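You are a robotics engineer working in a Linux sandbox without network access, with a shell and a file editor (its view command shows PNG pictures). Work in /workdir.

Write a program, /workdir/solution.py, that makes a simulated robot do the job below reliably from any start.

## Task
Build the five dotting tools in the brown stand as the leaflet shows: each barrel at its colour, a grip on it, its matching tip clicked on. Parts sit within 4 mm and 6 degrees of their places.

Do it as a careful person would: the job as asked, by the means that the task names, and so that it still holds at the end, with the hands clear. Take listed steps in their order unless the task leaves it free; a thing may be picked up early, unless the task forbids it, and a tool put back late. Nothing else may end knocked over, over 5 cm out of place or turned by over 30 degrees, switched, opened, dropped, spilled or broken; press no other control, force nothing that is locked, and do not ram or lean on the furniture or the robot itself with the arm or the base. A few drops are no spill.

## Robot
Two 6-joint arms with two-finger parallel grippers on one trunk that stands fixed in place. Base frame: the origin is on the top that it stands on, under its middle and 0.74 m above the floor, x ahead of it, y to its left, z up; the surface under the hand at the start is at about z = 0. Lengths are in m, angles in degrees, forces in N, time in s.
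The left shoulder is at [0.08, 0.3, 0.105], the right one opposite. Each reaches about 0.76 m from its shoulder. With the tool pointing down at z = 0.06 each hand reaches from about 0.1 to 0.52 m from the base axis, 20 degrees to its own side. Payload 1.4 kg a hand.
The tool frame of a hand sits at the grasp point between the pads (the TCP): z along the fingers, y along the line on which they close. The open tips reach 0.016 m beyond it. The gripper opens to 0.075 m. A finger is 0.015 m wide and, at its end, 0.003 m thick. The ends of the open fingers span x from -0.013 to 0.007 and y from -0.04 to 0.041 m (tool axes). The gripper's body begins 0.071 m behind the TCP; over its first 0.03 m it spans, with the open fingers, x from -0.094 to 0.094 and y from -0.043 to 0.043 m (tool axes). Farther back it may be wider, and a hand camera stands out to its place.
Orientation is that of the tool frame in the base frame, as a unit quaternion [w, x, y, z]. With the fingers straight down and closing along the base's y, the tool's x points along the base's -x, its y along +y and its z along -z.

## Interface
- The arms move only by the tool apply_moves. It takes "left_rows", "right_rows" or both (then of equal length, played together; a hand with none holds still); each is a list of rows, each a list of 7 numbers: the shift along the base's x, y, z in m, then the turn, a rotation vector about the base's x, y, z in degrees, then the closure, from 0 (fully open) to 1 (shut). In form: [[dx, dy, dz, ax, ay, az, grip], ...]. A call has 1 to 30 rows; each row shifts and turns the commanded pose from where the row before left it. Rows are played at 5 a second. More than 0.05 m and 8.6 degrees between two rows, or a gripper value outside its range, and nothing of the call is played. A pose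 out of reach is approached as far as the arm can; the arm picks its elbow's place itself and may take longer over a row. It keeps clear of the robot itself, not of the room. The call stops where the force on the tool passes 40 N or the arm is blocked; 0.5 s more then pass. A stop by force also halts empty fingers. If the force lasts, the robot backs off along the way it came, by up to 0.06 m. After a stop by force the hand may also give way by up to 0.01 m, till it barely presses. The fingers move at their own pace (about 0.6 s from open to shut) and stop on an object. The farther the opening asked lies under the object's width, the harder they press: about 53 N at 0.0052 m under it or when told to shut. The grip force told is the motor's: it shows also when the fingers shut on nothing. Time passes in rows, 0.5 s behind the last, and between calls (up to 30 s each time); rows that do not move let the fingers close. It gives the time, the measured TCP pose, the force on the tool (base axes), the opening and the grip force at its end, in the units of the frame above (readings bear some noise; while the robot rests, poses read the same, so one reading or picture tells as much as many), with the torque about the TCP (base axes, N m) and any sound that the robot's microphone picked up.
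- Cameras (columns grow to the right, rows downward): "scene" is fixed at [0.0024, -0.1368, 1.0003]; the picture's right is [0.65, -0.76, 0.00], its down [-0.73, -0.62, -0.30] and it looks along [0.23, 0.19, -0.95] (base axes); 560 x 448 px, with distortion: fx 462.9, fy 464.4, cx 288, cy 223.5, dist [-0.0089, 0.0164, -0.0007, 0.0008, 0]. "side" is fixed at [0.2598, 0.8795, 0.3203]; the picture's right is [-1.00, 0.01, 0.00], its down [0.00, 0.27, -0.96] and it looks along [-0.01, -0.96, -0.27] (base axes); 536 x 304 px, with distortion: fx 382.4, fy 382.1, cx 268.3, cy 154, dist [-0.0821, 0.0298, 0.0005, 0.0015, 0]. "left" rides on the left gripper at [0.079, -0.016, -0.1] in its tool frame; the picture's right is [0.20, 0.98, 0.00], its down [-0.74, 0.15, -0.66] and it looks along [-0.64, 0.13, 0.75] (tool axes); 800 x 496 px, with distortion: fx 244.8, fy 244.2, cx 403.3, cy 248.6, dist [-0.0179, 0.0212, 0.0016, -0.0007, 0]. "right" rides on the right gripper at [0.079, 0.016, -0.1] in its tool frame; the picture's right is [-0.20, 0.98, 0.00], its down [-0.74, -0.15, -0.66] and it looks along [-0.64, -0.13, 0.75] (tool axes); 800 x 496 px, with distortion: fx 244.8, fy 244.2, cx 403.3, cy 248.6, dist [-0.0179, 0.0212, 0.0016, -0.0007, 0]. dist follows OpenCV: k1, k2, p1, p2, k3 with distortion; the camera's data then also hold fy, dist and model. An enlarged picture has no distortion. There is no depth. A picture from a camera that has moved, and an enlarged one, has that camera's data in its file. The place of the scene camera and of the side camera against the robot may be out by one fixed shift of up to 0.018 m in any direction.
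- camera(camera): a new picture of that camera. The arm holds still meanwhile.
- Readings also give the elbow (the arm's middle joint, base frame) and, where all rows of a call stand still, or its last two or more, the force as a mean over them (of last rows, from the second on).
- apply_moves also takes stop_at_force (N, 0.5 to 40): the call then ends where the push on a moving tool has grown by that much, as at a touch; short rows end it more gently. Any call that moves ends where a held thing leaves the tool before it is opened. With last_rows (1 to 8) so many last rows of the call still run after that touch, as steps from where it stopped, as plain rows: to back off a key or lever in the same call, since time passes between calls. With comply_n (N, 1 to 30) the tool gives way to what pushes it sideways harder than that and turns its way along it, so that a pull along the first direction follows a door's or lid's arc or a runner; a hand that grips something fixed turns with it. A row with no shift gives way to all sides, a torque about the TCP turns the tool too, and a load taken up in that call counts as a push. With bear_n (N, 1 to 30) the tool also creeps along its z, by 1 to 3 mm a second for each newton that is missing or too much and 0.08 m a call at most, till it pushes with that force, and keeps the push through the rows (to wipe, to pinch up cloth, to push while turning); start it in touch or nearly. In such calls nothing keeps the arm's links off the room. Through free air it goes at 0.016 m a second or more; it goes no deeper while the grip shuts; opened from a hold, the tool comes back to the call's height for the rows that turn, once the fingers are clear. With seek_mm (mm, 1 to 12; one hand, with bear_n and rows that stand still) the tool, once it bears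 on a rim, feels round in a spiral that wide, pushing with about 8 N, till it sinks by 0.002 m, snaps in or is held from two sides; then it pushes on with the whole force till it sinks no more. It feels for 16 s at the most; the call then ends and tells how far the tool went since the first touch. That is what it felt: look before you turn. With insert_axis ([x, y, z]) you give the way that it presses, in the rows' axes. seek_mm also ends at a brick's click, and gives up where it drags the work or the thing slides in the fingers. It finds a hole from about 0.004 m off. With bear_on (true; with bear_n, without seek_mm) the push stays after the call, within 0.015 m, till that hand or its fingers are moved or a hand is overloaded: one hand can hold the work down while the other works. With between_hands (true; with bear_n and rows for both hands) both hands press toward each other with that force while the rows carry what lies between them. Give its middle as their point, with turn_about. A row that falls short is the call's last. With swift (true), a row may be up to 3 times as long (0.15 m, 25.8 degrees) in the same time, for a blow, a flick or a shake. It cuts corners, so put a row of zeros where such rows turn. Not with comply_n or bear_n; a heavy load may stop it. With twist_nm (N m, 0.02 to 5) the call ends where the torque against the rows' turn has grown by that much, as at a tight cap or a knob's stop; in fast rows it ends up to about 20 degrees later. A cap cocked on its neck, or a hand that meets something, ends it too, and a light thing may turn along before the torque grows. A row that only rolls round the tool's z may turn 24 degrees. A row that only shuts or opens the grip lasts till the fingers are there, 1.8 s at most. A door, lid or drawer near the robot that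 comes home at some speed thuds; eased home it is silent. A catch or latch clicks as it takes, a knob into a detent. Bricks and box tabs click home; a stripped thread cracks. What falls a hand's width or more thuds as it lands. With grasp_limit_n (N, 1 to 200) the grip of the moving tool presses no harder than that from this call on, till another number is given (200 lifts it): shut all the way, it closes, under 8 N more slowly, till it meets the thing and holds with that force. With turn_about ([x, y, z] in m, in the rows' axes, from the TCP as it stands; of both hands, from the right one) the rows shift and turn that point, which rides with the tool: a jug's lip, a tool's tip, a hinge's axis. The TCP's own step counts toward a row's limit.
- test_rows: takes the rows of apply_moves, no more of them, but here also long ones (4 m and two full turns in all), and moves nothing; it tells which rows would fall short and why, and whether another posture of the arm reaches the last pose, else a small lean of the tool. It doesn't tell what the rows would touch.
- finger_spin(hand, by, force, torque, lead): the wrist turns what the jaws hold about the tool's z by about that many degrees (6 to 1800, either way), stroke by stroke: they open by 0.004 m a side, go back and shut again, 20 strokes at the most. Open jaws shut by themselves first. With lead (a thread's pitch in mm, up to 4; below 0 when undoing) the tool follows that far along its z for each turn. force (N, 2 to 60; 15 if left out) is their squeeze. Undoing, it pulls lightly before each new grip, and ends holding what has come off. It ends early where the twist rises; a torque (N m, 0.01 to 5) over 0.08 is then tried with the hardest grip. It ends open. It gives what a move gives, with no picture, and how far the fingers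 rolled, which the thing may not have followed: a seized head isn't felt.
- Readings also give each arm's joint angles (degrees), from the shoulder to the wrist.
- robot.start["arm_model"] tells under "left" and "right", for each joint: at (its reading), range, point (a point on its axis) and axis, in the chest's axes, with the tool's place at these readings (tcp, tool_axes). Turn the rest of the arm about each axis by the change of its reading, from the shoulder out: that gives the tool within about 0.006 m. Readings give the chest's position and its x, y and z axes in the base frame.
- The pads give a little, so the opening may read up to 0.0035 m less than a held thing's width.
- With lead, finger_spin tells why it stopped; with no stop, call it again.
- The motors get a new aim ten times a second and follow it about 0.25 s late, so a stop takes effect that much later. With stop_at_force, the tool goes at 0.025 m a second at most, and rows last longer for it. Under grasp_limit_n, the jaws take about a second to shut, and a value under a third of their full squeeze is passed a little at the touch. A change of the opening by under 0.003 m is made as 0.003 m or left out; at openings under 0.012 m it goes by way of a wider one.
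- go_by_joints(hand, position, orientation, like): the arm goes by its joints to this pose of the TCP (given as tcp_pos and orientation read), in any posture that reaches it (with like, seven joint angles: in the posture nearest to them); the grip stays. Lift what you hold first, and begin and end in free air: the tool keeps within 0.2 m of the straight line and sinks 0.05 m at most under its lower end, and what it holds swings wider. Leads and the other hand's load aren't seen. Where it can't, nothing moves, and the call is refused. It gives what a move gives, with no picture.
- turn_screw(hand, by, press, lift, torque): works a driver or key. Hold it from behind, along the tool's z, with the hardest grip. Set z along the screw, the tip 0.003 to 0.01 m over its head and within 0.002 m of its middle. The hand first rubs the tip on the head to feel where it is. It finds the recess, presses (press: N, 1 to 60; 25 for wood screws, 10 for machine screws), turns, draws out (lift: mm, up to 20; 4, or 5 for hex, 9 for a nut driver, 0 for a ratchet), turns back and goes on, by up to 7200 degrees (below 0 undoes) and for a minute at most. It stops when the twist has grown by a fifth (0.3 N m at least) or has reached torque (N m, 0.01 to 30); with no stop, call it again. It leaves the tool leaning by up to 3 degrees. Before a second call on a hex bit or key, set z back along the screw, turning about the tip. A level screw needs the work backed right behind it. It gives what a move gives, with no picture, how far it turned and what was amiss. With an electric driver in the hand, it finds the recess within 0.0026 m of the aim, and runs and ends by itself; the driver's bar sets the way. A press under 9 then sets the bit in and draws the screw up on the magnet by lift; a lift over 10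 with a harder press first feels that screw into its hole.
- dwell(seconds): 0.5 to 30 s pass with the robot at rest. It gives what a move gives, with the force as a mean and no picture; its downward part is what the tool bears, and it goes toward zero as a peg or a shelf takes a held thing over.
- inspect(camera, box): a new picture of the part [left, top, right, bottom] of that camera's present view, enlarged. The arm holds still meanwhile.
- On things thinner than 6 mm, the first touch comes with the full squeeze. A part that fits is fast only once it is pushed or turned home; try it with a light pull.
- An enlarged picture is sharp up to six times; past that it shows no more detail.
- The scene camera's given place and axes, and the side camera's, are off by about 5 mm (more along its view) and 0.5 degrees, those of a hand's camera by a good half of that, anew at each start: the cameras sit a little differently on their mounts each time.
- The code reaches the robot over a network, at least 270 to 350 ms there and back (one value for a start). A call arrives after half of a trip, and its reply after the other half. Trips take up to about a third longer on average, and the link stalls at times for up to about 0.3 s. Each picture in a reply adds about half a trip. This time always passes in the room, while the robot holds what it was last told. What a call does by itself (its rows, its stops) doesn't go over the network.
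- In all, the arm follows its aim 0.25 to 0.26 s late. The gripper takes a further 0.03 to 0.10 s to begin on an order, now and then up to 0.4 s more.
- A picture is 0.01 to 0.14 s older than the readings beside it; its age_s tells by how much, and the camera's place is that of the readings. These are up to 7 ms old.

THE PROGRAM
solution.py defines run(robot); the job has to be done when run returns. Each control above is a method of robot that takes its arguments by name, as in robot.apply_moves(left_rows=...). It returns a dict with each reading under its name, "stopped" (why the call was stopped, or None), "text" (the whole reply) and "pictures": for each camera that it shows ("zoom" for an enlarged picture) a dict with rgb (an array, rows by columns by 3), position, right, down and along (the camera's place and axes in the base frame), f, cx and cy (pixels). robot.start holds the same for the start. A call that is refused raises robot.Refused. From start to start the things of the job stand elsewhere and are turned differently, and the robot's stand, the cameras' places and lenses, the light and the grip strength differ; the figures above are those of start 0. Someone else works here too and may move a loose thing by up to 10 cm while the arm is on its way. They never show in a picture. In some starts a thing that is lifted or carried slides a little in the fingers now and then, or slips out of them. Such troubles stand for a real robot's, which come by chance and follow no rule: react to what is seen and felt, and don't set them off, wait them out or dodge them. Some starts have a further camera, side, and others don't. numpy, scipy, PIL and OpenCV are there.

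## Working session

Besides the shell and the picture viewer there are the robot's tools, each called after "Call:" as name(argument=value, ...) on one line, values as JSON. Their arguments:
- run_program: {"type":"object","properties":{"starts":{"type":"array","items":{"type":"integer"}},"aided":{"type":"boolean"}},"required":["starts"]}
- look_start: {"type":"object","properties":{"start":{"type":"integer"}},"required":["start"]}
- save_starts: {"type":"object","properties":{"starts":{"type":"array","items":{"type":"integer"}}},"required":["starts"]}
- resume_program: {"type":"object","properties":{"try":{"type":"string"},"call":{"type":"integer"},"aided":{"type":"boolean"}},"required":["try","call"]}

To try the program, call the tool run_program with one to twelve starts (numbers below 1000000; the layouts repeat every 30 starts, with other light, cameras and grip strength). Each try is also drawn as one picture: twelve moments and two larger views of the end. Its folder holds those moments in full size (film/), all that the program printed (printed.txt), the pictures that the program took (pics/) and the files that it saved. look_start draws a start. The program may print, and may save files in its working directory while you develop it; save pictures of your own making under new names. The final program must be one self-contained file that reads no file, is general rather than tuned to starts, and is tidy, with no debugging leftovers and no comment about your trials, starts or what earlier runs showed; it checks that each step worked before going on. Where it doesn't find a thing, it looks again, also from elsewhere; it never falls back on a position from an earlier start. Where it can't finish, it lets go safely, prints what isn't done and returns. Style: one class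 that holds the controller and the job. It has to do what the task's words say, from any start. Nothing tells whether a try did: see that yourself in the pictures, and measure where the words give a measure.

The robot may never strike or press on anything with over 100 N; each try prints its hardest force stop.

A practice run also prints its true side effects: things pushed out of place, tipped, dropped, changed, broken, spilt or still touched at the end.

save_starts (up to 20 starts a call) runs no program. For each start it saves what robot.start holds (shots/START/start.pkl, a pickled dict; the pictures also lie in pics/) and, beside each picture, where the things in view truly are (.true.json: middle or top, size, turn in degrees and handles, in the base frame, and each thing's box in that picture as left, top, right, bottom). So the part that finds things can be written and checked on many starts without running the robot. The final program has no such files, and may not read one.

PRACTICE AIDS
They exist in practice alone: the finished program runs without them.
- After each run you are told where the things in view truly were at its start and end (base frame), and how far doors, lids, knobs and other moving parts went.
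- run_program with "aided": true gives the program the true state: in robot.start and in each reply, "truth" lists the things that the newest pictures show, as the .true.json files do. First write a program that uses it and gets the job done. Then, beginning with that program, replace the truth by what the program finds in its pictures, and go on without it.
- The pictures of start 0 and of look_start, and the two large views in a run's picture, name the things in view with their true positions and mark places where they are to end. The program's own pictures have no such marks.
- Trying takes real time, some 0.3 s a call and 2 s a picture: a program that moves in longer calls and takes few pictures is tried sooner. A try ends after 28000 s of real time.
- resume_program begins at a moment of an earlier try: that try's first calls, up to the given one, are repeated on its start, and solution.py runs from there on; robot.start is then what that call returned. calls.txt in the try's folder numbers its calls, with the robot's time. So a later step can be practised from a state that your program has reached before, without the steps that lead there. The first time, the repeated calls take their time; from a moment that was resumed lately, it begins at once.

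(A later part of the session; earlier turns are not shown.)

```bash
cd /workdir && cat src/30_motion.py src/40_calibrate.py
```

```text
    # ----- Keeping clear -----

    def spheres(self, hand, joints, opening, laden=False):
        """The centres (by posture) and radii of spheres for the hand, its load if laden, and last the arm's links."""
        arm = self.arms[hand]
        tools, points, _ = self.true_forward(hand, joints)
        local = hand_spheres(opening, arm.mount[:3, 3])
        if laden and arm.held:
            load = part_spheres(arm.held.kind)
            local = np.vstack([local, np.column_stack([place(arm.in_hand, load[:, :3]), load[:, 3]])])
        links = [points[:, 4], points[:, 3]]
        links += [points[:, k] + share * (points[:, k + 1] - points[:, k])
                  for k in (2, 1) for share in (0.8, 0.6, 0.4, 0.2, 0)]
        centres = np.concatenate([place(tools, local[:, :3]), np.stack(links, 1)], 1)
        return centres, np.r_[local[:, 3], np.full(LINK_SPHERES, 42 * MM)]

    def other_arm(self, hand):
        other = OTHER[hand]
        centres, radii = self.spheres(other, self.joints(other), self.opening(other), laden=True)
        return centres[0], radii

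    def room_distance(self, points, skip=()):
        """The distance from points to the table, the post, the board with what it bears, and the parts."""
        distances = [points[..., 2], np.hypot(points[..., 0], points[..., 1]) - POST_RADIUS]
        if self.stand:
            distances.append(box_distance(within(self.stand.pose, points), STAND_BOX))
            local = within(self.stand.pose if self.board is None else self.board, points)
            distances += [box_distance(local, box) for box in BOARD_BOXES]
            leaflet = (local - LEAFLET_FOOT) @ turn(LEAFLET_LEAN * LEFT)
            distances.append(box_distance(leaflet, LEAFLET_BOX) - 5 * MM)
        result = np.min(distances, axis=0)
        for part in self.parts:
            if not among(part, skip):
                near = np.abs(points - middle(part)).max(-1) < (0.11 if part.kind == "barrel" else 0.07)
                result[near] = np.minimum(result[near], part_distance(points[near], part) - 2 * MM)
        return result

    def clearance(self, hand, joints, opening, skip=(), arm_spheres=None, floor=None):
        """How far each posture keeps from the room, from the arm's own base and from the other arm's spheres.

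        With a floor, the hand is on its way: it and its load keep above that height too.
        """
        arm = self.arms[hand]
        centres, radii = self.spheres(hand, joints, opening, laden=floor is not None)
        distance = self.room_distance(centres, [*skip, arm.held])
        own = centres[:, :-LINK_SPHERES]
        base = arm.points[0] * (1, 1, 0) + arm.errors[BASE_ERRORS]
        limits = [box_distance(own - base, box) - 6 * MM for box in BASE_BOXES]
        limits += [np.linalg.norm(own - centres[:, [k]], axis=-1) - 42 * MM for k in range(-5, 0)]
        distance[:, :-LINK_SPHERES] = np.min([distance[:, :-LINK_SPHERES], *limits], axis=0)
        if arm_spheres:
            apart = (cdist(centres.reshape(-1, 3), arm_spheres[0]) - arm_spheres[1]).min(1)
            distance = np.minimum(distance, apart.reshape(distance.shape) - ARM_GAP)
        if floor is not None:
            distance = np.minimum(distance, centres[..., 2] - floor)
        return (distance - radii).min(1)

    def plan_path(self, hand, goal):
        """Postures that lead to the goal by straight moves of the joints, or None."""
        arm, start = self.arms[hand], self.joints(hand)
        others, opening = self.other_arm(hand), self.opening(hand)

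        def clearance(joints):
            return self.clearance(hand, joints, opening, arm_spheres=others, floor=TRAVEL_FLOOR)

        ends = np.array([start, goal])
        at_ends = clearance(ends) - 2 * MM

        def free(joints):
            needed = (at_ends + 0.03 * cdist(joints * JOINT_WEIGHTS, ends * JOINT_WEIGHTS)).min(1)
            return clearance(joints) > np.minimum(needed, TRAVEL_GAP)

        def free_between(a, b):
            return free(np.linspace(a, b, 3 + int(np.linalg.norm((b - a) * JOINT_WEIGHTS) / 0.02))).all()

        if free_between(start, goal):
            return ends
        tools = self.forward(hand, ends)[0]
        moved = [shifted(tools, rise * UP - back * tools[:, :3, 2]) for rise in (0, 0.03, 0.06, 0.1, 0.15)
                 for back in (0, 0.04, 0.08)]
        raised, margins = self.inverse(hand, np.concatenate(moved[1:]))
        mixed = start + self.random.uniform(size=(250, 6)) * (goal - start)
        mixed += self.random.normal(size=(250, 6)) * self.random.uniform(0.05, 0.5, (250, 1))
        nodes = np.vstack([raised[margins > 0], np.clip(mixed, *(arm.limits + (3 * DEG, -3 * DEG)).T)])
        nodes = np.vstack([ends, nodes[free(nodes)]])
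        costs, checked = cdist(nodes * JOINT_WEIGHTS, nodes * JOINT_WEIGHTS) + 0.15, set()
        for _ in range(400):
            lengths, before = dijkstra(costs, indices=0, return_predecessors=True)
            if np.isinf(lengths[1]):
                break
            route = [1]
            while route[0]:
                route.insert(0, before[route[0]])
            for leg in set(zip(route, route[1:])) - checked:
                if not free_between(*nodes[list(leg)]):
                    costs[leg] = np.inf
                    break
                checked.add(leg)
            else:
                return nodes[route]
        return None

    # ----- Moving -----

    def play(self, hand, twists, **options):
        """Plays twists as rows. Returns why they were stopped, if they were."""
        arm = self.arms[hand]
        rows = [[*twist[:3].tolist(), *(twist[3:] / DEG).tolist(), arm.closure] for twist in twists]
        for chunk in np.array_split(np.arange(len(rows)), -(-len(rows) // 30)):
            reply = self.robot.apply_moves(**{hand + "_rows": [rows[k] for k in chunk]}, **options)
            self.readings.update(reply)
            self.sounds.append(reply.get("heard") or "")
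            if arm.held:
                arm.held.pose = self.tool_pose(hand) @ arm.in_hand
                if not self.feels(hand, arm.held):
                    raise RuntimeError(f"the {arm.held.colour} {arm.held.kind} slipped out of the fingers")
            if reply["stopped"]:
                return reply["stopped"]
        return None

    def set_opening(self, hand, opening, **options):
        closure = float(np.clip(1 - opening / FULL_OPENING, 0, 1))
        if closure != self.arms[hand].closure:
            self.arms[hand].closure = closure
            self.play(hand, np.zeros((1, 6)), **options)

    def glide(self, hand, target, step=15 * MM, **options):
        """Moves the tool in a straight line to a true pose. Returns why it was stopped, if it was."""
        twist = twist_between(self.read_pose(hand), self.forward(hand, self.reach(hand, target)[0])[0][0])
        count = int(1 + max(np.linalg.norm(twist[:3]) / step, np.linalg.norm(twist[3:]) / (4 * DEG)))
        return self.play(hand, np.tile(twist / count, (count, 1)), **options)

    def rise(self, hand, height, **options):
        """Moves the tool straight up, or down. Returns how far it went."""
        start = self.tool_pose(hand)
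        self.glide(hand, shifted(start, height * UP), **options)
        return self.tool_pose(hand)[2, 3] - start[2, 3]

    def travel(self, hand, goal, make_way=True):
        """Takes the arm to a posture through free air; the other arm makes way if it has to."""
        if np.abs(goal - self.joints(hand)).max() < 0.7 * DEG:
            return
        if make_way:
            self.make_way(hand, goal)
        path = self.plan_path(hand, goal)
        if path is None and make_way:
            self.rest(OTHER[hand])
            path = self.plan_path(hand, goal)
        if path is None:
            raise RuntimeError(f"the {hand} arm finds no free way")
        twists = []
        for start, end in zip(path, path[1:]):
            tools = self.forward(hand, np.linspace(start, end, 200))[0]
            shifts, turns = np.linalg.norm(twist_between(tools[:-1], tools[1:]).reshape(-1, 2, 3), axis=2).T
            covered = np.r_[0, np.cumsum(np.maximum(shifts / (32 * MM), turns / (7.8 * DEG)))]
            speeds = np.r_[0, 0.5, np.ones(int(covered[-1])), 0.5]
            shares = np.interp(np.cumsum(speeds) / speeds.sum() * covered[-1], covered, np.linspace(0, 1, 200))
            tools = self.forward(hand, start + np.outer(shares, end - start))[0]
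            twists += list(twist_between(tools[:-1], tools[1:]))
        stopped = self.play(hand, twists)
        missed = twist_between(self.read_pose(hand), self.forward(hand, goal)[0][0])
        if stopped or np.linalg.norm(missed[:3]) > 20 * MM:
            raise RuntimeError(f"the {hand} arm did not get there: {stopped}")

    def make_way(self, hand, postures):
        """Sends the other arm to its rest if it is where this arm has to be."""
        centres, radii = self.spheres(hand, postures, self.opening(hand), laden=True)
        others, other_radii = self.other_arm(hand)
        apart = (cdist(centres.reshape(-1, 3), others) - other_radii).min(1).reshape(-1, len(radii)) - radii
        if apart.min() < ARM_GAP:
            self.rest(OTHER[hand])

    def rest(self, hand):
        goal = self.reach(hand, pose(heading(0, 30 * DEG), (0.33, 0.33 * SIDE[hand], 0.22)))[0][0]
        self.travel(hand, goal, make_way=False)

    def viewpoint(self, hand, points, cost, distances=(0.14, 0.22), hands=(), arm_spheres=None, skip=()):
        """The posture, the present one or another, from which the hand's camera sees the points at the least cost.

        The cost is a function of the tools' poses and of the directions from the points to the camera.
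        """
        arm, count, uniform = self.arms[hand], 6000, self.random.uniform
        points = np.reshape(points, (-1, 3))
        target = points.mean(0)
        rotations = heading(uniform(-np.pi, np.pi, count), uniform(-30, 85, count) * DEG)
        looks = unit(np.column_stack([uniform(-0.45, 0, count), uniform(-0.7, 0.7, count), np.ones(count)]))
        reaches = arm.mount[:3, 3] + looks * uniform(*distances, (count, 1))
        tools = pose(rotations, target - np.einsum("nij,nj->ni", rotations, reaches))
        joints, margins = self.reach(hand, tools)
        joints = np.vstack([self.joints(hand), joints[margins > 4 * DEG]])
        tools = np.concatenate([self.tool_pose(hand)[None], tools[margins > 4 * DEG]])
        cameras = tools @ arm.mount
        eyes = cameras[:, :3, 3]
        local = place(np.linalg.inv(cameras), points)
        pixels = local[..., :2] / np.maximum(local[..., 2:], MM) * arm.focal + arm.centre
        costs = cost(tools, unit(eyes - target)) + 0.3 * np.linalg.norm((joints - joints[0]) * JOINT_WEIGHTS, axis=1)
        costs += 2 * ((pixels < 12) | (pixels > arm.size - 12)).any(-1).mean(-1)
        costs += 3 * np.linalg.norm(eyes - target, axis=1)
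        costs[0] -= 0.25
        best, least = None, np.inf
        for batch in np.array_split(np.argsort(costs), 1 + len(costs) // 60):
            if costs[batch[0]] > least:
                break
            clear = self.clearance(hand, joints[batch], self.opening(hand), (), arm_spheres, TRAVEL_FLOOR - 15 * MM)
            for k in batch[clear > np.where(batch == 0, 4 * MM, 8 * MM)]:
                if costs[k] < least:
                    sights = self.sight_clearance(eyes[k], points, [(tools[k], self.opening(hand)), *hands], skip)
                    total = costs[k] + 3 * np.clip(1 - sights / MM, 0, 1).mean()
                    best, least = (joints[k], total) if total < least else (best, least)
        return best

    # ----- The stand and the calibration -----

    def look_down(self, hand, points, border, distances=(0.2, 0.26)):
        """A picture from above of the points and so much around them, if the arm can take one."""
        goal = self.viewpoint(hand, points, lambda tools, eyes: 4 * (1 - eyes[:, 2]), distances, skip=self.parts)
        if goal is None:
            return None
        self.travel(hand, goal)
        return self.photograph(hand, points, border)

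    def find_stand(self):
        """Looks for five dots of the five colours in a row."""
        for x, y in ((0.26, 0.06), (0.26, 0.16), (0.26, -0.06), (0.36, 0.06), (0.2, 0)):
            for hand in self.arms:
                points = np.column_stack(grid([x - 0.04, x + 0.04], y + np.linspace(-0.2, 0.2, 5), [STAND_TOP]))
                view = self.look_down(hand, points, 0.04, (0.22, 0.3))
                dots = []
                for colour in COLOURS if view else ():
                    for pixels in blobs(membership(view, colour) > 0.5, 25):
                        centre, radius = cv2.minEnclosingCircle(np.float32(on_level(view, pixels, STAND_TOP)[:, :2] / MM))
                        if abs(radius * MM - DOT_RADIUS) < 2.5 * MM:
                            dots.append((colour, np.array([*centre, 0]) * MM + STAND_TOP * UP))
                for (_, first), (_, last) in permutations(dots, 2):
                    along = unit(last - first)
                    row = [colour for spot in np.linspace(first, last, 5) for colour, dot in dots
                           if np.linalg.norm(dot - spot) < 5 * MM]
                    length = np.linalg.norm(last - first)
                    if along[1] > 0 and sorted(row) == sorted(COLOURS) and abs(length / HOLE_SPACING - 4) < 0.4:
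                        axes = np.column_stack([np.cross(along, UP), along, UP])
                        holes = {colour: (k - 2) * HOLE_SPACING * LEFT for k, colour in enumerate(row)}
                        self.stand = Record(kind="stand", holes=holes,
                                            pose=pose(axes, (first + last) / 2 - axes @ (DOT_OFFSET * AHEAD)))
                        return
        raise RuntimeError("the stand was not found")

    def calibrate_camera(self, hand):
        """Finds how the camera sits on the hand from its picture of the fingers."""
        arm = self.arms[hand]
        tips = np.array([(0, side * self.opening(hand) / 2, FINGER_END / 2) for side in (-1, 1)])
        view = self.photograph(hand, place(self.tool_pose(hand), tips), 14 * MM)
        arm.read_mount = np.linalg.inv(self.read_pose(hand)) @ view.read
        view.pose, view.spread = arm.read_mount, spread(ERROR_SIZES[-6], ERROR_SIZES[-1])
        fingers = Record(kind="fingers", pose=np.eye(4), opening=self.opening(hand))
        if self.fit([view], [fingers], [FIXED], 7 * MM).min() < 0.7:
            return False
        arm.mount = view.pose
        arm.errors[MOUNT_ERRORS] = twist_between(arm.read_mount, arm.mount)
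        slots = arm.slots[MOUNT_ERRORS]
        self.covariance[np.ix_(slots, slots)] = view.doubt + spread(0.4 * MM, 0.1 * DEG)
        return True

    def sight_stand(self, hand, azimuth, pitch):
        """Moves the hand to about this heading and measures where its camera is against the stand."""
        points = place(self.stand.pose, [hole + offset for hole in self.stand.holes.values()
                                         for offset in (DOT_OFFSET, 0)])

        def cost(tools, eyes):
            off = np.linalg.norm(turn_vector(tools[:, :3, :3] @ heading(azimuth, pitch).T), axis=1)
            return 6 * off + 20 * np.maximum(0.4 - eyes[:, 2], 0)

        goal = self.viewpoint(hand, points, cost, (0.15, 0.22))
        if goal is None:
            return None
        self.travel(hand, goal)
        camera, terms, _ = self.camera_model(hand, self.joints(hand))
        terms = carry(self.stand.pose[:3, 3] - camera[:3, 3])[:3] @ terms
        reach = np.clip(2.5 * np.sqrt(np.trace(terms @ self.covariance @ terms.T)), 8 * MM, 45 * MM)
        view = self.photograph(hand, points, 8 * MM + reach / 2)
        for search in (reach, 4 * MM):
            view.spread = spread(30 * MM, 10 * DEG) if search < reach else 4 * view.spread
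            support = self.fit([view], [self.stand], [FIXED], search).min()
        view.on_stand = np.linalg.inv(self.stand.pose) @ view.pose
        return view if support > 0.75 else None

    def calibrate(self):
        """Learns the arms' errors, and the stand's place, from pictures of the stand from all sides."""
        for hand in self.arms:
            for y in (0.4, 0.25, 0.5, 0.15):
                if self.calibrate_camera(hand):
                    break
                self.look_down(hand, np.array([0.25, y * SIDE[hand], 0]), 0)
            else:
                raise RuntimeError(f"the {hand} camera does not show its fingers")
        self.find_stand()
        stiffness, first_stand = np.linalg.inv(self.covariance), self.stand.pose
        expected, views = np.concatenate([arm.errors for arm in self.arms.values()]), []
        for hand in self.arms:
            for azimuth, pitch in CALIBRATION_HEADINGS:
                view = self.sight_stand(hand, -SIDE[hand] * azimuth * DEG, pitch * DEG)
                views += [view] if view else []
                for _ in range(3):
                    strayed = np.r_[np.concatenate([arm.errors for arm in self.arms.values()]) - expected,
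                                    twist_between(first_stand, self.stand.pose)]
                    information, pull = stiffness.copy(), -stiffness @ strayed
                    for view in views:
                        camera, terms, noise = self.camera_model(view.hand, view.joints)
                        weighted = terms.T @ np.linalg.inv(noise + view.doubt)
                        information += weighted @ terms
                        pull += weighted @ twist_between(camera, self.stand.pose @ view.on_stand)
                    self.covariance = np.linalg.inv(information)
                    change = self.covariance @ pull
                    self.stand.pose = twisted(self.stand.pose, change[-6:])
                    for arm in self.arms.values():
                        arm.errors += change[arm.slots]
                        arm.mount = twisted(arm.read_mount, arm.errors[MOUNT_ERRORS])
            if sum(view.hand == hand for view in views) < 3:
                raise RuntimeError(f"the {hand} arm could not be calibrated")
        self.board, self.last_seen = self.stand.pose, self.stand.pose[:3, 3]
```

```bash
cd /workdir && cat src/50_parts.py src/60_plan.py
```

```text
    # ----- Finding the parts -----

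    def level_at(self, point):
        """The height of what a loose part would rest on there, and the distance to the edge of that."""
        for frame, box in ((self.stand.pose, STAND_BOX), (self.board, BOARD_BOXES[0])):
            outside = box_distance(within(frame, point)[:2], box[:, :2])
            if outside < 0:
                return frame[2, 3] + box[1, 2], -outside
        return self.board[2, 3] - STAND_TOP, outside

    def guesses(self, view, kind, colour, pixels):
        """The ways of resting that would best give a patch of the picture."""
        patch = cv2.convexHull(np.float32(pixels))
        centre = (pixels.min(0) + pixels.max(0)) / 2
        level = self.level_at(on_level(view, centre, self.stand.pose[2, 3] + 7 * MM))[0]
        if level < self.stand.pose[2, 3] - 5 * MM:
            level = self.level_at(on_level(view, centre, BOARD_TOP + 7 * MM))[0]
        length = PROFILES[kind][-1, 0]
        bore = enclosed(pixels) if kind == "grip" else []
        if len(bore) > 0.06 * len(pixels):
            foot = on_level(view, bore.mean(0), level + length) - length * UP
            return [new_part(kind, colour, UP, foot)]
        stances = [(UP, length / 2)] + [(unit(flat - LYING_SLOPES[kind] * UP), height)
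                                        for flat in circle(72 if kind == "barrel" else 24)
                                        for height in LYING_HEIGHTS[kind]]
        rated = []
        for axis, height in stances:
            part = new_part(kind, colour, axis, on_level(view, centre, level + height) - length / 2 * axis)
            shape = silhouette(view, part)
            drift = np.float32(centre - (shape.min(0) + shape.max(0))[0] / 2)
            part.pose[:3, 3] = on_level(view, centre + drift, level + height) - length / 2 * axis
            shape += drift
            shared = cv2.intersectConvexConvex(shape, patch)[0]
            rated.append((shared / (cv2.contourArea(shape) + cv2.contourArea(patch) - shared), part))
        chosen = []
        for overlap, part in sorted(rated, key=lambda pair: -pair[0]):
            alike = [part.pose[:3, 2] @ other.pose[:3, 2] for other in chosen]
            if overlap > 0.45 and len(chosen) < 3 and all((abs(a) if kind == "grip" else a) < 0.8 for a in alike):
                chosen.append(part)
        return chosen

    def measure(self, part, view, reach):
        """Fits a resting part to a picture. Returns the share of its outline that the picture bears out."""
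        on_edge = self.level_at(middle(part))[1] < 8 * MM + PROFILES[part.kind][-1, 0] / 2
        lean = 0.3 if abs(part.pose[2, 2]) > 0.99 else 8 if on_edge else 2
        lever = carry(part.pose[:3, 3] - middle(part))
        doubt = spread(MM * np.array([8, 8, 4 if on_edge or part.kind == "barrel" else 1.2]), DEG * np.array([lean, lean, 15]))
        view.spread = FIXED
        support = self.fit([view], [part], [lever @ doubt @ lever.T], reach)[0, 0]
        return support * min(1, self.share_in_view(view, part, 0) / 0.7)

    def settle(self, part):
        """Sets a part that was seen a little over or under the table's, the board's or the stand's top down on it."""
        gaps = self.board[2, 3] - STAND_TOP + np.array([0, BOARD_TOP, STAND_TOP]) - part_points(part)[:, 2].min()
        gap = min(gaps, key=abs)
        part.pose = shifted(part.pose, gap * (abs(gap) < 5 * MM) * UP)

    def detect(self, view):
        """Brings what is known of the loose parts up to date with a picture."""
        dots = place(self.stand.pose, [hole + DOT_OFFSET for hole in self.stand.holes.values()])
        known = [part for part in self.parts if self.is_loose(part)]
        self.parts = [part for part in self.parts if not self.is_loose(part)]
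        taken = [(part.kind, part.colour) for part in self.parts if part.kind != "grip"]
        found = []
        for colour in (*COLOURS, "white"):
            kinds = [kind for kind in PROFILES if (kind == "grip") == (colour == "white") and (kind, colour) not in taken]
            for pixels in patches(view, colour):
                spot = on_level(view, pixels.mean(0), dots[0, 2])
                if np.linalg.norm(dots - spot, axis=1).min() > 4 * MM and within(self.board, spot)[0] < 0.25:
                    found += [part for kind in kinds for part in self.guesses(view, kind, colour, pixels)]
        for part in found:
            part.quality = self.measure(part, view, 5 * MM)
        shown = []
        for part in sorted(found, key=lambda part: -part.quality):
            centre = project(view, middle(part))
            covered = [cv2.pointPolygonTest(silhouette(view, other), centre, False) > 0 for other in shown + self.parts]
            if part.quality > LEAST_QUALITY and not any(covered) and not any(same(part, other) for other in shown):
                self.settle(part)
                shown.append(part)
        self.parts += shown
        for part in known:
            twin = next((other for other in shown if same(part, other)), None)
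            if twin:
                self.forget(twin)
                if twin.quality > part.quality - 0.15 or not same_place(part, twin):
                    part.pose, part.quality = twin.pose, twin.quality
            if twin or self.share_in_view(view, part, 8 * MM) < 0.9:
                self.parts.append(part)

    def share_in_view(self, view, part, margin):
        """The share of a part's outline that lies so far inside the picture and clear of what might hide it."""
        eye = view.pose[:3, 3]
        points = place(part.pose, np.vstack([edge[0] for edge in part_outline(part, eye)]))
        pixels, border = project(view, points), 3 + margin * view.focal / np.linalg.norm(middle(part) - eye)
        inside = ((pixels > border) & (pixels < view.size - border)).all(1)
        return np.mean(inside & (self.sight_clearance(eye, points, view.hands, [part]) > max(margin / 2, 0.6 * MM)))

    def is_loose(self, part):
        return not part.seat and not among(part, [arm.held for arm in self.arms.values()])

    def loose_parts(self, kind, colour):
        return [part for part in self.parts
                if self.is_loose(part) and part.kind == kind and part.colour in (colour, "white")]

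    def forget(self, part):
        self.parts = [other for other in self.parts if other is not part]

    def scan(self, spot, radius=0.1):
        """Looks for parts around a spot with the nearer hand that is free."""
        points = spot * (1, 1, 0) + BOARD_TOP * UP + radius * circle(6)
        for hand in sorted(self.arms, key=lambda hand: -SIDE[hand] * (spot[1] - 0.02)):
            if not self.arms[hand].held:
                self.set_opening(hand, FULL_OPENING)
                view = self.look_down(hand, points, 35 * MM)
                if view:
                    return self.detect(view)

    def search(self, kind, colour, near):
        """The loose parts that can serve; if none is known, looks near a point and then everywhere."""
        spots = place(self.board, np.pad(SEARCH_SPOTS, ((0, 0), (0, 1))))
        spots = [near, *sorted(spots, key=lambda spot: np.linalg.norm(spot - near))]
        for spot in spots:
            if self.loose_parts(kind, colour):
                break
            self.scan(spot + np.r_[self.random.uniform(-0.02, 0.02, 2), 0])
        return self.loose_parts(kind, colour)

    # ----- Choosing how to hold a part -----

    def built(self, kind, colour):
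        """The part of this kind that has been set on the tool of this colour, or None."""
        return next((part for part in self.parts if (part.kind, part.seat) == (kind, colour)), None)

    def tool_parts(self, colour):
        return [part for part in self.parts if part.seat == colour]

    def seat_pose(self, kind, colour):
        """Where a part of this kind is to end in the tool of this colour."""
        height = SEAT_HEIGHTS[kind] - ENTRY_DEPTHS["barrel"]
        return self.stand.pose @ pose(np.eye(3), self.stand.holes[colour] + height * UP)

    def cheapest(self, hand, tools, costs, opening, skip):
        """The cost and the index of the best of these poses for the tool to come down to."""
        joints, margins = self.reach(hand, np.concatenate([shifted(tools, rise * UP) for rise in RISES]))
        joints, margins = joints.reshape(len(RISES), -1, 6), margins.reshape(len(RISES), -1).min(0)
        bends = (joints[0] - self.arms[hand].at)[:, 4:] ** 2 @ (0.5, 0.1)
        costs = costs + bends + np.where(margins > 3 * DEG, np.maximum(1.2 - margins / (12 * DEG), 0) ** 2, np.inf)
        best = np.inf, None
        for batch in np.array_split(np.argsort(costs), 1 + len(costs) // 6):
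            if len(batch) and costs[batch[0]] < best[0]:
                clear = self.clearance(hand, joints[:, batch].reshape(-1, 6), opening, skip)
                clear = clear.reshape(len(RISES), -1).min(0)
                totals = costs[batch] + np.where(clear > 0, np.maximum(1 - clear / (2 * MM), 0) ** 2, np.inf)
                best = min(best, (totals.min(), batch[totals.argmin()]), key=lambda choice: choice[0])
        return best

    def best_take(self, hand, part, grasp, near=None):
        """The cost of taking a resting part with a grasp, the part's frame, and the grasp spun about its axis."""
        origin, axis = part.pose[:3, 3], part.pose[:3, 2]
        frames = [pose_along(axis, origin)]
        if part.kind == "grip":
            frames.append(pose_along(-axis, origin + PROFILES["grip"][-1, 0] * axis))
        options = [(frame, spun) for frame in frames for spun in SPINS @ grasp
                   if abs((frame @ spun)[2, 1]) < 0.55 and (frame @ spun)[2, 2] < -0.4]
        if not options:
            return np.inf, None
        tools = np.array([frame @ spun for frame, spun in options])
        costs = 4 * abs(tools[:, 2, 1])
        if near is not None:
            costs += 2 * np.linalg.norm(twist_between(near, tools)[:, 3:], axis=1)
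        cost, best = self.cheapest(hand, tools, costs, open_width(part.kind), [part, self.arms[hand].held])
        return cost, None if best is None else options[best]

    def best_seating(self, hand, kind, colour, grasp):
        """The cost of seating a part that is held with this grasp, and the tool's pose then."""
        tools = self.seat_pose(kind, colour) @ SPINS @ grasp
        cost, best = self.cheapest(hand, tools, 0, open_width(kind), self.tool_parts(colour))
        return cost, None if best is None else tools[best]

    def plan_take(self, part, colour=None):
        """The best way to take a part straight to its seat on a tool, or with no colour merely to lift it; or None."""
        best = Record(cost=np.inf)
        for own_cost, grasp in grasps(part.kind, for_seating=bool(colour)):
            for hand in self.arms if own_cost < best.cost else ():
                across = SIDE[hand] * (middle(part)[1] - self.stand.pose[1, 3]) < 0
                cost = own_cost + across + self.best_take(hand, part, grasp)[0]
                if colour and cost < best.cost:
                    cost += self.best_seating(hand, part.kind, colour, grasp)[0]
                if cost < best.cost:
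                    best = Record(cost=cost, hand=hand, part=part, grasp=grasp, direct=bool(colour))
        return best if best.cost < np.inf else None

    def plan_laying(self, hand, colour=None):
        """The tool's pose for laying the held part on a clear spot, if it can be, one that it can be seated from."""
        part, grasp = self.arms[hand].held, np.linalg.inv(self.arms[hand].in_hand)
        length = PROFILES[part.kind][-1, 0]
        stances = [(unit(flat - LYING_SLOPES[part.kind] * UP), LYING_HEIGHTS[part.kind][0]) for flat in circle(12)]
        stances.sort(key=lambda stance: -stance[0][0])
        stances += [(UP, length / 2)] if part.kind != "barrel" else []
        x, y = grid(MM * np.array([-70, -30, 10, 50]), MM * np.r_[-330:-150:40, -80:81:80, 170:350:40])
        spots = place(self.board, np.column_stack([x, y, 0 * x + BOARD_TOP - STAND_TOP]))
        handy = self.stand.pose[:3, 3] + 0.19 * SIDE[hand] * LEFT
        fallback = None
        for spot in sorted(spots, key=lambda spot: np.linalg.norm(spot - handy)):
            for axis, height in stances:
                laid = new_part(part.kind, part.colour, axis, spot + height * UP - length / 2 * axis)
                if self.room_distance(part_points(laid) * (1, 1, 0) + 27 * MM * UP, [part]).min() > 17 * MM:
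                    take = self.best_take(hand, laid, shifted(grasp, -3 * MM * grasp[:3, 2]))[1]
                    if take:
                        tool = take[0] @ shifted(take[1], 3 * MM * take[1][:3, 2])
                        fallback = tool if fallback is None else fallback
                        if not colour or self.plan_take(laid, colour):
                            return tool
        return fallback

    def wrist_give(self, hand, tools, force):
        """The twists by which the soft wrist gives way at these poses of the tool to a force on the fingers' ends."""
        tools, points, axes = self.true_forward(hand, self.reach(hand, tools)[0])
        points, axes = points[:, 3:], axes[:, 3:]
        angles = WRIST_COMPLIANCE * np.cross(axes, place(tools, [10 * MM * UP]) - points) @ force
        return np.einsum("nj,njk->nk", angles, np.concatenate([np.cross(axes, tools[:, None, :3, 3] - points), axes], -1))

    def plan_press(self, part):
        """The hand and the tool's pose for pressing a part home from above, with the wrist in line with the force."""
        upright = pose(np.eye(3), place(part.pose, HOLDS[part.kind].press_height * MM * UP))
        tools = np.concatenate([upright @ SPINS @ grasp_at(pitch, 0.0, 0.0) for pitch in PRESS_PITCHES])
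        choices = []
        for hand in self.arms:
            bends = np.linalg.norm(self.wrist_give(hand, tools, 25 * UP)[:, 3:], axis=1)
            cost, best = self.cheapest(hand, tools, bends / DEG, open_width(part.kind), self.tool_parts(part.seat))
            choices += [] if best is None else [(cost, hand, tools[best])]
        if not choices:
            raise RuntimeError(f"no hand can get at the {part.seat} tool from above")
        return min(choices, key=lambda choice: choice[0])[1:]
```

```bash
cd /workdir && cat src/70_handle.py src/80_job.py src/90_debug.py dev/r3.py
```

```text
    # ----- Taking a part and laying it down -----

    def feels(self, hand, part):
        """Whether the shut fingers are about as far apart as the part is wide."""
        return -4 * MM < self.opening(hand) - HOLDS[part.kind].width * MM < 3.5 * MM

    def held_spread(self, hand, slide):
        """How far a held part may be from where it is thought to be: it cannot move toward a finger."""
        tool = self.tool_pose(hand)
        lever = carry(self.arms[hand].held.pose[:3, 3] - place(tool, 10 * MM * UP))
        return lever @ spread((slide, 0.5 * MM, slide), DEG * np.array([0.7, 5, 0.7]), tool[:3, :3]) @ lever.T

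    def close_on(self, hand, part):
        """Shuts the fingers on a part, which that brings to their middle."""
        self.set_opening(hand, 0)
        if not self.feels(hand, part):
            raise RuntimeError(f"the fingers did not get hold of the {part.colour} {part.kind}")
        in_hand = np.linalg.inv(self.tool_pose(hand)) @ part.pose
        height = within(in_hand, 10 * MM * UP)[2]
        axis = unit(in_hand[:3, 2] * (1, 0, 1))
        self.arms[hand].in_hand = pose_along(axis, place(in_hand, height * UP) * (1, 0, 1) - height * axis)
        self.arms[hand].held = part

    def let_go(self, hand):
        """Opens the fingers a little and takes them straight up."""
        part, self.arms[hand].held = self.arms[hand].held, None
        self.set_opening(hand, open_width(part.kind))
        self.rise(hand, HOVER)

    def take(self, plan):
        """Picks a part up, looking at it and its neighbours on the way down and at it in the fingers."""
        hand, part, arm = plan.hand, plan.part, self.arms[plan.hand]
        self.set_opening(hand, open_width(part.kind))
        hover = shifted(np.matmul(*self.best_take(hand, part, plan.grasp)[1]), HOVER * UP)
        self.travel(hand, self.reach(hand, hover)[0][0])
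        self.last_seen = middle(part)
        self.detect(self.photograph(hand, part_points(part), 30 * MM))
        take = among(part, self.parts) and self.best_take(hand, part, plan.grasp, hover)[1]
        if not take or np.linalg.norm(middle(part) - self.last_seen) > 20 * MM:
            raise RuntimeError(f"the {part.colour} {part.kind} does not lie as it did")
        part.pose, grasp = take
        if np.linalg.norm(twist_between(hover, shifted(part.pose @ grasp, HOVER * UP)) * (1, 1, 0, 0.03, 0.03, 0.03)) > 7 * MM:
            self.glide(hand, shifted(part.pose @ grasp, HOVER * UP))
        self.glide(hand, shifted(part.pose @ grasp, 20 * MM * UP), stop_at_force=15)
        if self.measure(part, self.photograph(hand, part_points(part), 10 * MM), 6 * MM) < LEAST_QUALITY - 0.1:
            self.forget(part)
            raise RuntimeError(f"the {part.colour} {part.kind} is not where it was")
        part.pose = pose_along(part.pose[:3, 2], part.pose[:3, 3])
        for _ in range(3):
            self.glide(hand, part.pose @ grasp, step=8 * MM, stop_at_force=12)
            if np.linalg.norm((self.tool_pose(hand) - part.pose @ grasp)[:3, 3]) < 1.2 * MM:
                break
        self.close_on(hand, part)
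        self.rise(hand, HOVER)
        view = self.photograph(hand, part_points(part), 10 * MM)
        view.spread = FIXED
        self.fit([view], [part], [self.held_spread(hand, 2 * MM)], 6 * MM)
        arm.in_hand = np.linalg.inv(self.tool_pose(hand)) @ part.pose

    def lay_down(self, hand, colour=None):
        """Lays the held part on the board, if it can be, so that it can be taken to its seat on a tool."""
        part, tool = self.arms[hand].held, self.plan_laying(hand, colour)
        if tool is None:
            raise RuntimeError(f"there is no room to lay the {part.colour} {part.kind} down")
        self.travel(hand, self.reach(hand, shifted(tool, HOVER * UP))[0][0])
        self.glide(hand, shifted(tool, 12 * MM * UP))
        self.glide(hand, tool, step=4 * MM, stop_at_force=10)
        self.let_go(hand)
        part.quality = 0

    # ----- Looking at a seat -----

    def move_stand(self, new):
        """Follows the stand, which slides on the board, with all that it bears."""
        moved = twist_between(self.stand.pose, new) * (1, 1, 0, 0, 0, 1)
        change = twisted(self.stand.pose, moved) @ np.linalg.inv(self.stand.pose)
        for thing in (self.stand, *(part for part in self.parts if part.seat)):
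            thing.pose = change @ thing.pose

    def watch(self, hand, kind, colour, other_tools):
        """Takes a hand to where its camera sees a seat, crosswise to the other's view and clear of its poses."""
        other = OTHER[hand]
        entry = place(self.seat_pose(kind, colour), ENTRY_DEPTHS[kind] * UP)
        points = entry + np.outer(MM * np.array([0.5, 60, 115] if kind == "barrel" else [-45, -4, 3, 22]), UP)
        across = unit(((other_tools[0] @ self.arms[other].mount)[:3, 3] - entry) * (1, 1, 0))
        centres, radii = self.spheres(other, self.reach(other, other_tools)[0], open_width(kind))

        def cost(tools, eyes):
            return 4 * (unit(eyes * (1, 1, 0)) @ across) ** 2 + 4 * (eyes[:, 2] - 0.25) ** 2

        self.set_opening(hand, FULL_OPENING)
        goal = self.viewpoint(hand, points, cost, (0.12, 0.2), [(other_tools[0], self.opening(other))],
                              (centres.reshape(-1, 3), np.tile(radii, len(other_tools))),
                              [*self.tool_parts(colour), self.arms[other].held])
        if goal is None:
            raise RuntimeError(f"the {hand} camera finds no place to watch the {colour} tool from")
        self.travel(hand, goal, make_way=False)

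    def go_over_seat(self, hand, kind, colour, seated, heights):
        """Brings a hand to the first of some heights over its pose at a seat, and the other to watch at the second."""
        tools = np.array([shifted(seated, height * UP) for height in (heights[1], *RISES)])
        self.make_way(hand, self.reach(hand, tools)[0])
        self.travel(hand, self.reach(hand, shifted(seated, heights[0] * UP))[0][0])
        self.watch(OTHER[hand], kind, colour, tools)

    def compare(self, hand, part, colour, doubt, reach):
        """Measures a part and what takes it with both cameras. Returns the seat, or None if they were not made out.

        The hand's own camera is taken as right, so that its moves can go by the result.
        """
        seat = self.seat_pose(part.kind, colour)
        entry = place(seat, ENTRY_DEPTHS[part.kind] * UP)
        if part.kind == "barrel":
            taker, taker_doubt = self.stand, spread((reach / 2, reach / 2, MM), DEG * np.array([0.3, 0.3, 1]))
            points = entry + np.array([DOT_OFFSET, -DOT_OFFSET / 2])
        else:
            taker = self.built("barrel", colour)
            taker.pose = self.seat_pose("barrel", colour)
            lever = carry(taker.pose[:3, 3] - entry)
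            taker_doubt = lever @ spread((reach / 2, reach / 2, MM), 0.7 * DEG) @ lever.T
            points = entry - np.outer((0, 45 * MM), UP)
        views = [self.photograph(name, np.vstack([points, part_points(part)]), 6 * MM + reach) for name in (hand, OTHER[hand])]
        views[0].spread, views[1].spread = FIXED, views[1].spread + spread(1 * MM, 0.2 * DEG)
        taker_before, part_before = taker.pose, part.pose
        support = self.fit(views, [part, taker], [doubt, taker_doubt], reach)
        change, taker.pose = taker.pose @ np.linalg.inv(taker_before), taker_before
        self.report(change @ seat, part, support)
        if support[:, 0].min() < 0.45 or support[:, 1].max() < 0.6 or support[1, 1] < 0.45:
            part.pose = part_before
            return None
        moved = change @ self.stand.pose if taker is self.stand else shifted(self.stand.pose, place(change, entry) - entry)
        measured = part.pose
        self.move_stand(moved)
        part.pose = measured
        return change @ seat

    def report(self, seat, part, support):
        pass

    def look_at_held(self, hand, colour, reaches):
        """Measures the held part against its seat, looking farther afield if need be. Returns the seat."""
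        arm = self.arms[hand]
        for reach in reaches:
            seat = self.compare(hand, arm.held, colour, self.held_spread(hand, reach / 2), reach)
            if seat is not None:
                arm.in_hand = np.linalg.inv(self.tool_pose(hand)) @ arm.held.pose
                return seat
        raise RuntimeError(f"the {arm.held.kind} and its seat on the {colour} tool were not made out")

    def look_at_seated(self, hand, part):
        """Measures a part that has been let go on its seat. Returns the seat, or None if the part is not on it."""
        for reach in (6 * MM, 14 * MM):
            seat = self.compare(hand, part, part.seat, spread(reach / 2, 6 * DEG if part.kind == "tip" else DEG), reach)
            if seat is not None:
                off = within(seat, part.pose[:3, 3])
                part.height = off[2]
                return seat if np.hypot(*off[:2]) < 3 * MM and off[2] < ENTRY_DEPTHS[part.kind] + MM else None
        return None

    # ----- Seating a part -----

    def aim(self, hand, seat, height):
        """The tool's pose that puts the held part upright on the seat's axis, so high above the seat."""
        part = self.arms[hand].held
        righted = turn(np.cross(part.pose[:3, 2], seat[:3, 2])) @ part.pose[:3, :3]
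        return pose(righted, place(seat, height * UP)) @ np.linalg.inv(self.arms[hand].in_hand)

    def line_up(self, hand, colour, seat):
        """Brings the held part to just above what takes it. Returns its height over the seat."""
        part = self.arms[hand].held
        wanted = ENTRY_DEPTHS[part.kind] + 2 * MM
        for tolerance in MM * np.linspace(0.5, 1, 8):
            self.glide(hand, self.aim(hand, seat, wanted))
            seat = self.look_at_held(hand, colour, (3 * MM, 8 * MM))
            off, tilt = within(seat, part.pose[:3, 3]), np.linalg.norm(np.cross(part.pose[:3, 2], seat[:3, 2]))
            if np.hypot(*off[:2]) < tolerance and abs(off[2] - wanted) < 2 * MM and tilt < 1.5 * DEG:
                return off[2]
        raise RuntimeError(f"the {part.kind} could not be lined up with the {colour} tool")

    def enter(self, hand, colour):
        """Gets the held part started in or on what takes it. Returns its height over the seat."""
        part = self.arms[hand].held
        entry = ENTRY_DEPTHS[part.kind]
        seat = self.look_at_held(hand, colour, (6 * MM, 14 * MM))
        for _ in range(4):
            depth = self.line_up(hand, colour, seat) - entry + (3 if part.kind == "tip" else 5) * MM
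            self.rise(hand, -depth, step=3 * MM)
            seat = self.look_at_held(hand, colour, (4 * MM, 8 * MM))
            off = within(seat, part.pose[:3, 3])
            if np.hypot(*off[:2]) < 1.5 * MM and off[2] < entry - (1 if part.kind == "tip" else 2.5) * MM:
                return off[2]
            self.rise(hand, depth + MM)
        raise RuntimeError(f"the {part.kind} does not go onto the {colour} tool")

    def seat_part(self, hand, colour):
        """Carries the held part to its seat, slides it as far as it goes lightly, and lets go."""
        part = self.arms[hand].held
        seated = self.best_seating(hand, part.kind, colour, np.linalg.inv(self.arms[hand].in_hand))[1]
        if seated is None:
            return self.lay_down(hand, colour)
        entry = ENTRY_DEPTHS[part.kind]
        self.go_over_seat(hand, part.kind, colour, seated, (entry + 18 * MM, entry + 2 * MM))
        height = self.enter(hand, colour)
        part.seat = colour
        if part.kind == "tip":
            give = self.wrist_give(hand, self.tool_pose(hand), 3 * UP)
            self.play(hand, np.repeat(np.r_[-give, give] / 3, 3, axis=0))
        else:
            for _ in range(5):
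                depth = min(height, 14 * MM)
                went = -self.rise(hand, -depth, step=5 * MM, stop_at_force=10)
                height -= went
                if height < 2 * MM or went < depth / 2:
                    break
        self.let_go(hand)
        self.check(hand, part)

    def check(self, hand, part):
        if self.look_at_seated(hand, part) is None:
            self.last_seen = middle(part)
            self.forget(part)
            raise RuntimeError(f"the {part.kind} is not on the {part.seat} tool")

    def press_home(self, part):
        """Takes a part that stands too high on its seat from above, and presses it down till it clicks."""
        hand, tool = self.plan_press(part)
        self.set_opening(hand, open_width(part.kind))
        self.go_over_seat(hand, part.kind, part.seat, tool, (HOVER, HOVER))
        self.check(hand, part)
        seat = self.seat_pose(part.kind, part.seat)
        pinch = place(part.pose, HOLDS[part.kind].press_height * MM * UP)
        tool = pose(tool[:3, :3], pinch - FINGER_END * tool[:3, 2])
        self.glide(hand, shifted(tool, 15 * MM * UP))
        self.glide(hand, tool, step=5 * MM)
        self.close_on(hand, part)
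        self.glide(hand, self.aim(hand, seat, within(seat, part.pose[:3, 3])[2]), step=3 * MM)
        for force in HOLDS[part.kind].forces:
            self.play(hand, np.zeros((4, 6)), bear_n=force, insert_axis=(-UP).tolist())
            if "click" in self.sounds[-1]:
                break
        self.play(hand, np.zeros((4, 6)), bear_n=1, insert_axis=(-UP).tolist())
        self.let_go(hand)
        self.check(hand, part)

    # ----- The job -----

    def survey(self):
        for spot in place(self.board, np.pad(SEARCH_SPOTS[:LAID_OUT_SPOTS], ((0, 0), (0, 1)))):
            self.scan(spot)

    def is_done(self, kind, colour):
        part = self.built(kind, colour)
        return bool(part) and abs(part.height) < SEAT_TOLERANCE

    def advance(self, kind, colour):
        """Does the next step toward having the part of this kind on the tool of this colour."""
        holder = next((hand for hand, arm in self.arms.items() if arm.held), None)
        if holder:
            return self.seat_part(holder, colour)
        if self.built(kind, colour):
            return self.press_home(self.built(kind, colour))
        parts = self.search(kind, colour, self.last_seen)
        if not parts:
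            raise RuntimeError(f"no {kind} for the {colour} tool was found")
        plans = [self.plan_take(part, colour) for part in parts]
        plans = plans if any(plans) else [self.plan_take(part) for part in parts]
        if not any(plans):
            raise RuntimeError(f"no hand can get at a {kind} for the {colour} tool")
        plan = min(filter(None, plans), key=lambda plan: plan.cost)
        self.take(plan)
        if not plan.direct:
            self.lay_down(plan.hand, colour)

    def recover(self):
        """Frees the hands after a setback, and looks around where a part was lost."""
        for hand, arm in self.arms.items():
            if arm.held and not self.feels(hand, arm.held):
                self.last_seen = middle(arm.held)
                self.forget(arm.held)
                arm.held = None
            if not arm.held and arm.closure == 1:
                self.set_opening(hand, open_width("grip"))
            if self.clearance(hand, self.joints(hand), self.opening(hand), floor=TRAVEL_FLOOR)[0] < 0:
                self.rise(hand, HOVER)
        if not any(arm.held for arm in self.arms.values()):
            self.scan(self.last_seen)

    def build_in(self, kind, colour):
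        for _ in range(ATTEMPTS):
            if self.is_done(kind, colour):
                break
            try:
                self.advance(kind, colour)
            except RuntimeError as setback:
                self.complain(setback)
                self.recover()

    def complain(self, setback):
        print(f"Trying again: {setback}.")


import json, pickle, time, traceback
np.set_printoptions(precision=2, suppress=True, linewidth=200)
LOG = open('notes.txt', 'w', buffering=1)
def note(*a): print(*a, file=LOG)
def tw(t): return f'{(t[:3]*1000).round(2)} {(t[3:]/DEG).round(2)}'
class Proxy:
    def __init__(s, r): s.r = r; s.start = r.start; s.Refused = r.Refused; s.n = 0; s.truth = {}
    def __getattr__(s, name):
        def f(**k):
            r = getattr(s.r, name)(**k); s.n += 1
            if r.get('truth'): s.truth = r['truth']
            if name != 'inspect' and name != 'camera':
                h = 'left' if 'left_rows' in k else 'right'; rows = np.array(k.get(h + '_rows', [[0] * 7]))
                extra = {a: b for a, b in r.items() if a not in s.start and a not in ('stopped', 'text', 'pictures') and 'mean force' not in a and 'joints allow' not in a and b}
                note(f"  #{s.n} t={r.get('t')} {h[0]} n={len(rows)} d={(rows[:,:3].sum(0)*1000).round(1)} w={rows[:,3:6].sum(0).round(1)} g={rows[-1,6]:.2f}", {a: b for a, b in k.items() if 'rows' not in a} or '',
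                     'p', (np.array(r[h + '_tcp_pos']) * 1000).round(1), 'F', r[h + '_wrist_force'], 'o', r[h + '_opening'], r[h + '_grip_force'], (r['stopped'] or '')[:90], extra or '')
            return r
        return f
class Debug(DottingToolBuilder):
    count = 0
    quiet = False
    def make_view(self, hand, picture):
        v = super().make_view(hand, picture); v.n = getattr(self.robot, 'n', 0); return v
    def fit(self, views, bodies, spreads, reach):
        before = [t.pose.copy() for t in [*views, *bodies]]; t0 = time.process_time()
        s = super().fit(views, bodies, spreads, reach)
        if self.quiet: return s
        self.count += 1
        note(f'    fit{self.count} pics', [v.n for v in views], [b.kind for b in bodies], 'support', s.round(2).tolist(), ' | '.join(tw(twist_between(a, t.pose)) for a, t, sp in zip(before, [*views, *bodies], [v.spread for v in views] + spreads) if sp.max() > 1e-11), f'{time.process_time()-t0:.1f}s')
        ims = []
        for v in views:
            o = np.ascontiguousarray(v.rgb[:, :, ::-1].astype('uint8'))
            for body in bodies:
                for e in self.edges(v, body):
                    for p in e.pixels: cv2.circle(o, tuple((p * 8).astype(int).tolist()), 8, (0, 255, 255) if e.look != 'dark' else (255, 0, 255), -1, cv2.LINE_AA, 3)
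            ims.append(cv2.resize(o, (800, 496)))
        cv2.imwrite(f'fit{self.count:03d}.jpg', np.hstack(ims[:3]), [cv2.IMWRITE_JPEG_QUALITY, 85])
        return s
    def detect(self, view):
        self.quiet = True; super().detect(view); self.quiet = False
        note('  detect pic', view.n, ' '.join(f'{p.colour[:2]}{p.kind[0]}:{p.quality:.2f}' for p in self.parts if self.is_loose(p)))
    def report(self, seat, part, support):
        note('  >> off', within(seat, part.pose[:3, 3]) * 1000, 'tilt', (part.pose[:3, 2] @ seat[:3, :3])[:2] / DEG, 'seat', seat[:3, 3] * 1000, seat[:2, 2] / DEG, 'sup', support.round(2).tolist(), 'sd', np.sqrt(np.diag(part.doubt))[:3] * 1000)
    def take(self, plan):
        note('TAKE', plan.hand, plan.part.colour, plan.part.kind, middle(plan.part) * 1000, plan.part.pose[:3, 2], 'cost', round(plan.cost, 2), 'grasp pitch', round(np.degrees(np.arccos(-plan.grasp[2, 2]))), 'direct' if plan.direct else 'STAGED')
        super().take(plan)
        g = np.linalg.inv(self.arms[plan.hand].in_hand); e = place(g, FINGER_END * UP); z = g[:3, 2]; t = -(e[:2] @ z[:2]) / (z[:2] @ z[:2] + 1e-9); e2 = place(plan.grasp, FINGER_END * UP); z2 = plan.grasp[:3, 2]; t2 = -(e2[:2] @ z2[:2]) / (z2[:2] @ z2[:2] + 1e-9)
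        note(f'  in hand: pitch {np.degrees(np.arccos(-z[2])):.1f} depth {-t*1000:.1f} ({-t2*1000:.1f}) height {(e+t*z)[2]*1000:.1f} ({(e2+t2*z2)[2]*1000:.1f})')
    def advance(self, kind, colour):
        note('ADVANCE', kind, colour, 'call', self.robot.n); self.dump(f'st{self.robot.n}'); super().advance(kind, colour)
    def complain(self, setback):
        note('SETBACK', setback); print('SETBACK', self.robot.n, setback)
    def dump(self, name):
        d = {k: v for k, v in self.__dict__.items() if k != 'robot'}
        d['readings'] = {k: v for k, v in self.readings.items() if k != 'pictures'}; d['n'] = self.robot.n
        pickle.dump(d, open(name + '.pkl', 'wb'))
def resumed(robot, blob):
    import base64
    b = Debug.__new__(Debug); b.__dict__.update(pickle.loads(base64.b64decode(blob))); b.robot = Proxy(robot); b.robot.n = b.n; return b
def run(robot):
    b = Debug(Proxy(robot))
    try:
        b.quiet=True; b.calibrate(); b.quiet=False
        b.survey()
        for kind,colour in (('barrel','green'),('grip','green'),('tip','green'),('barrel','red'),('grip','red'),('tip','red')):
            b.build_in(kind,colour)
        b.rest('left'); b.rest('right')
    except Exception: note(traceback.format_exc()); print(traceback.format_exc())
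```

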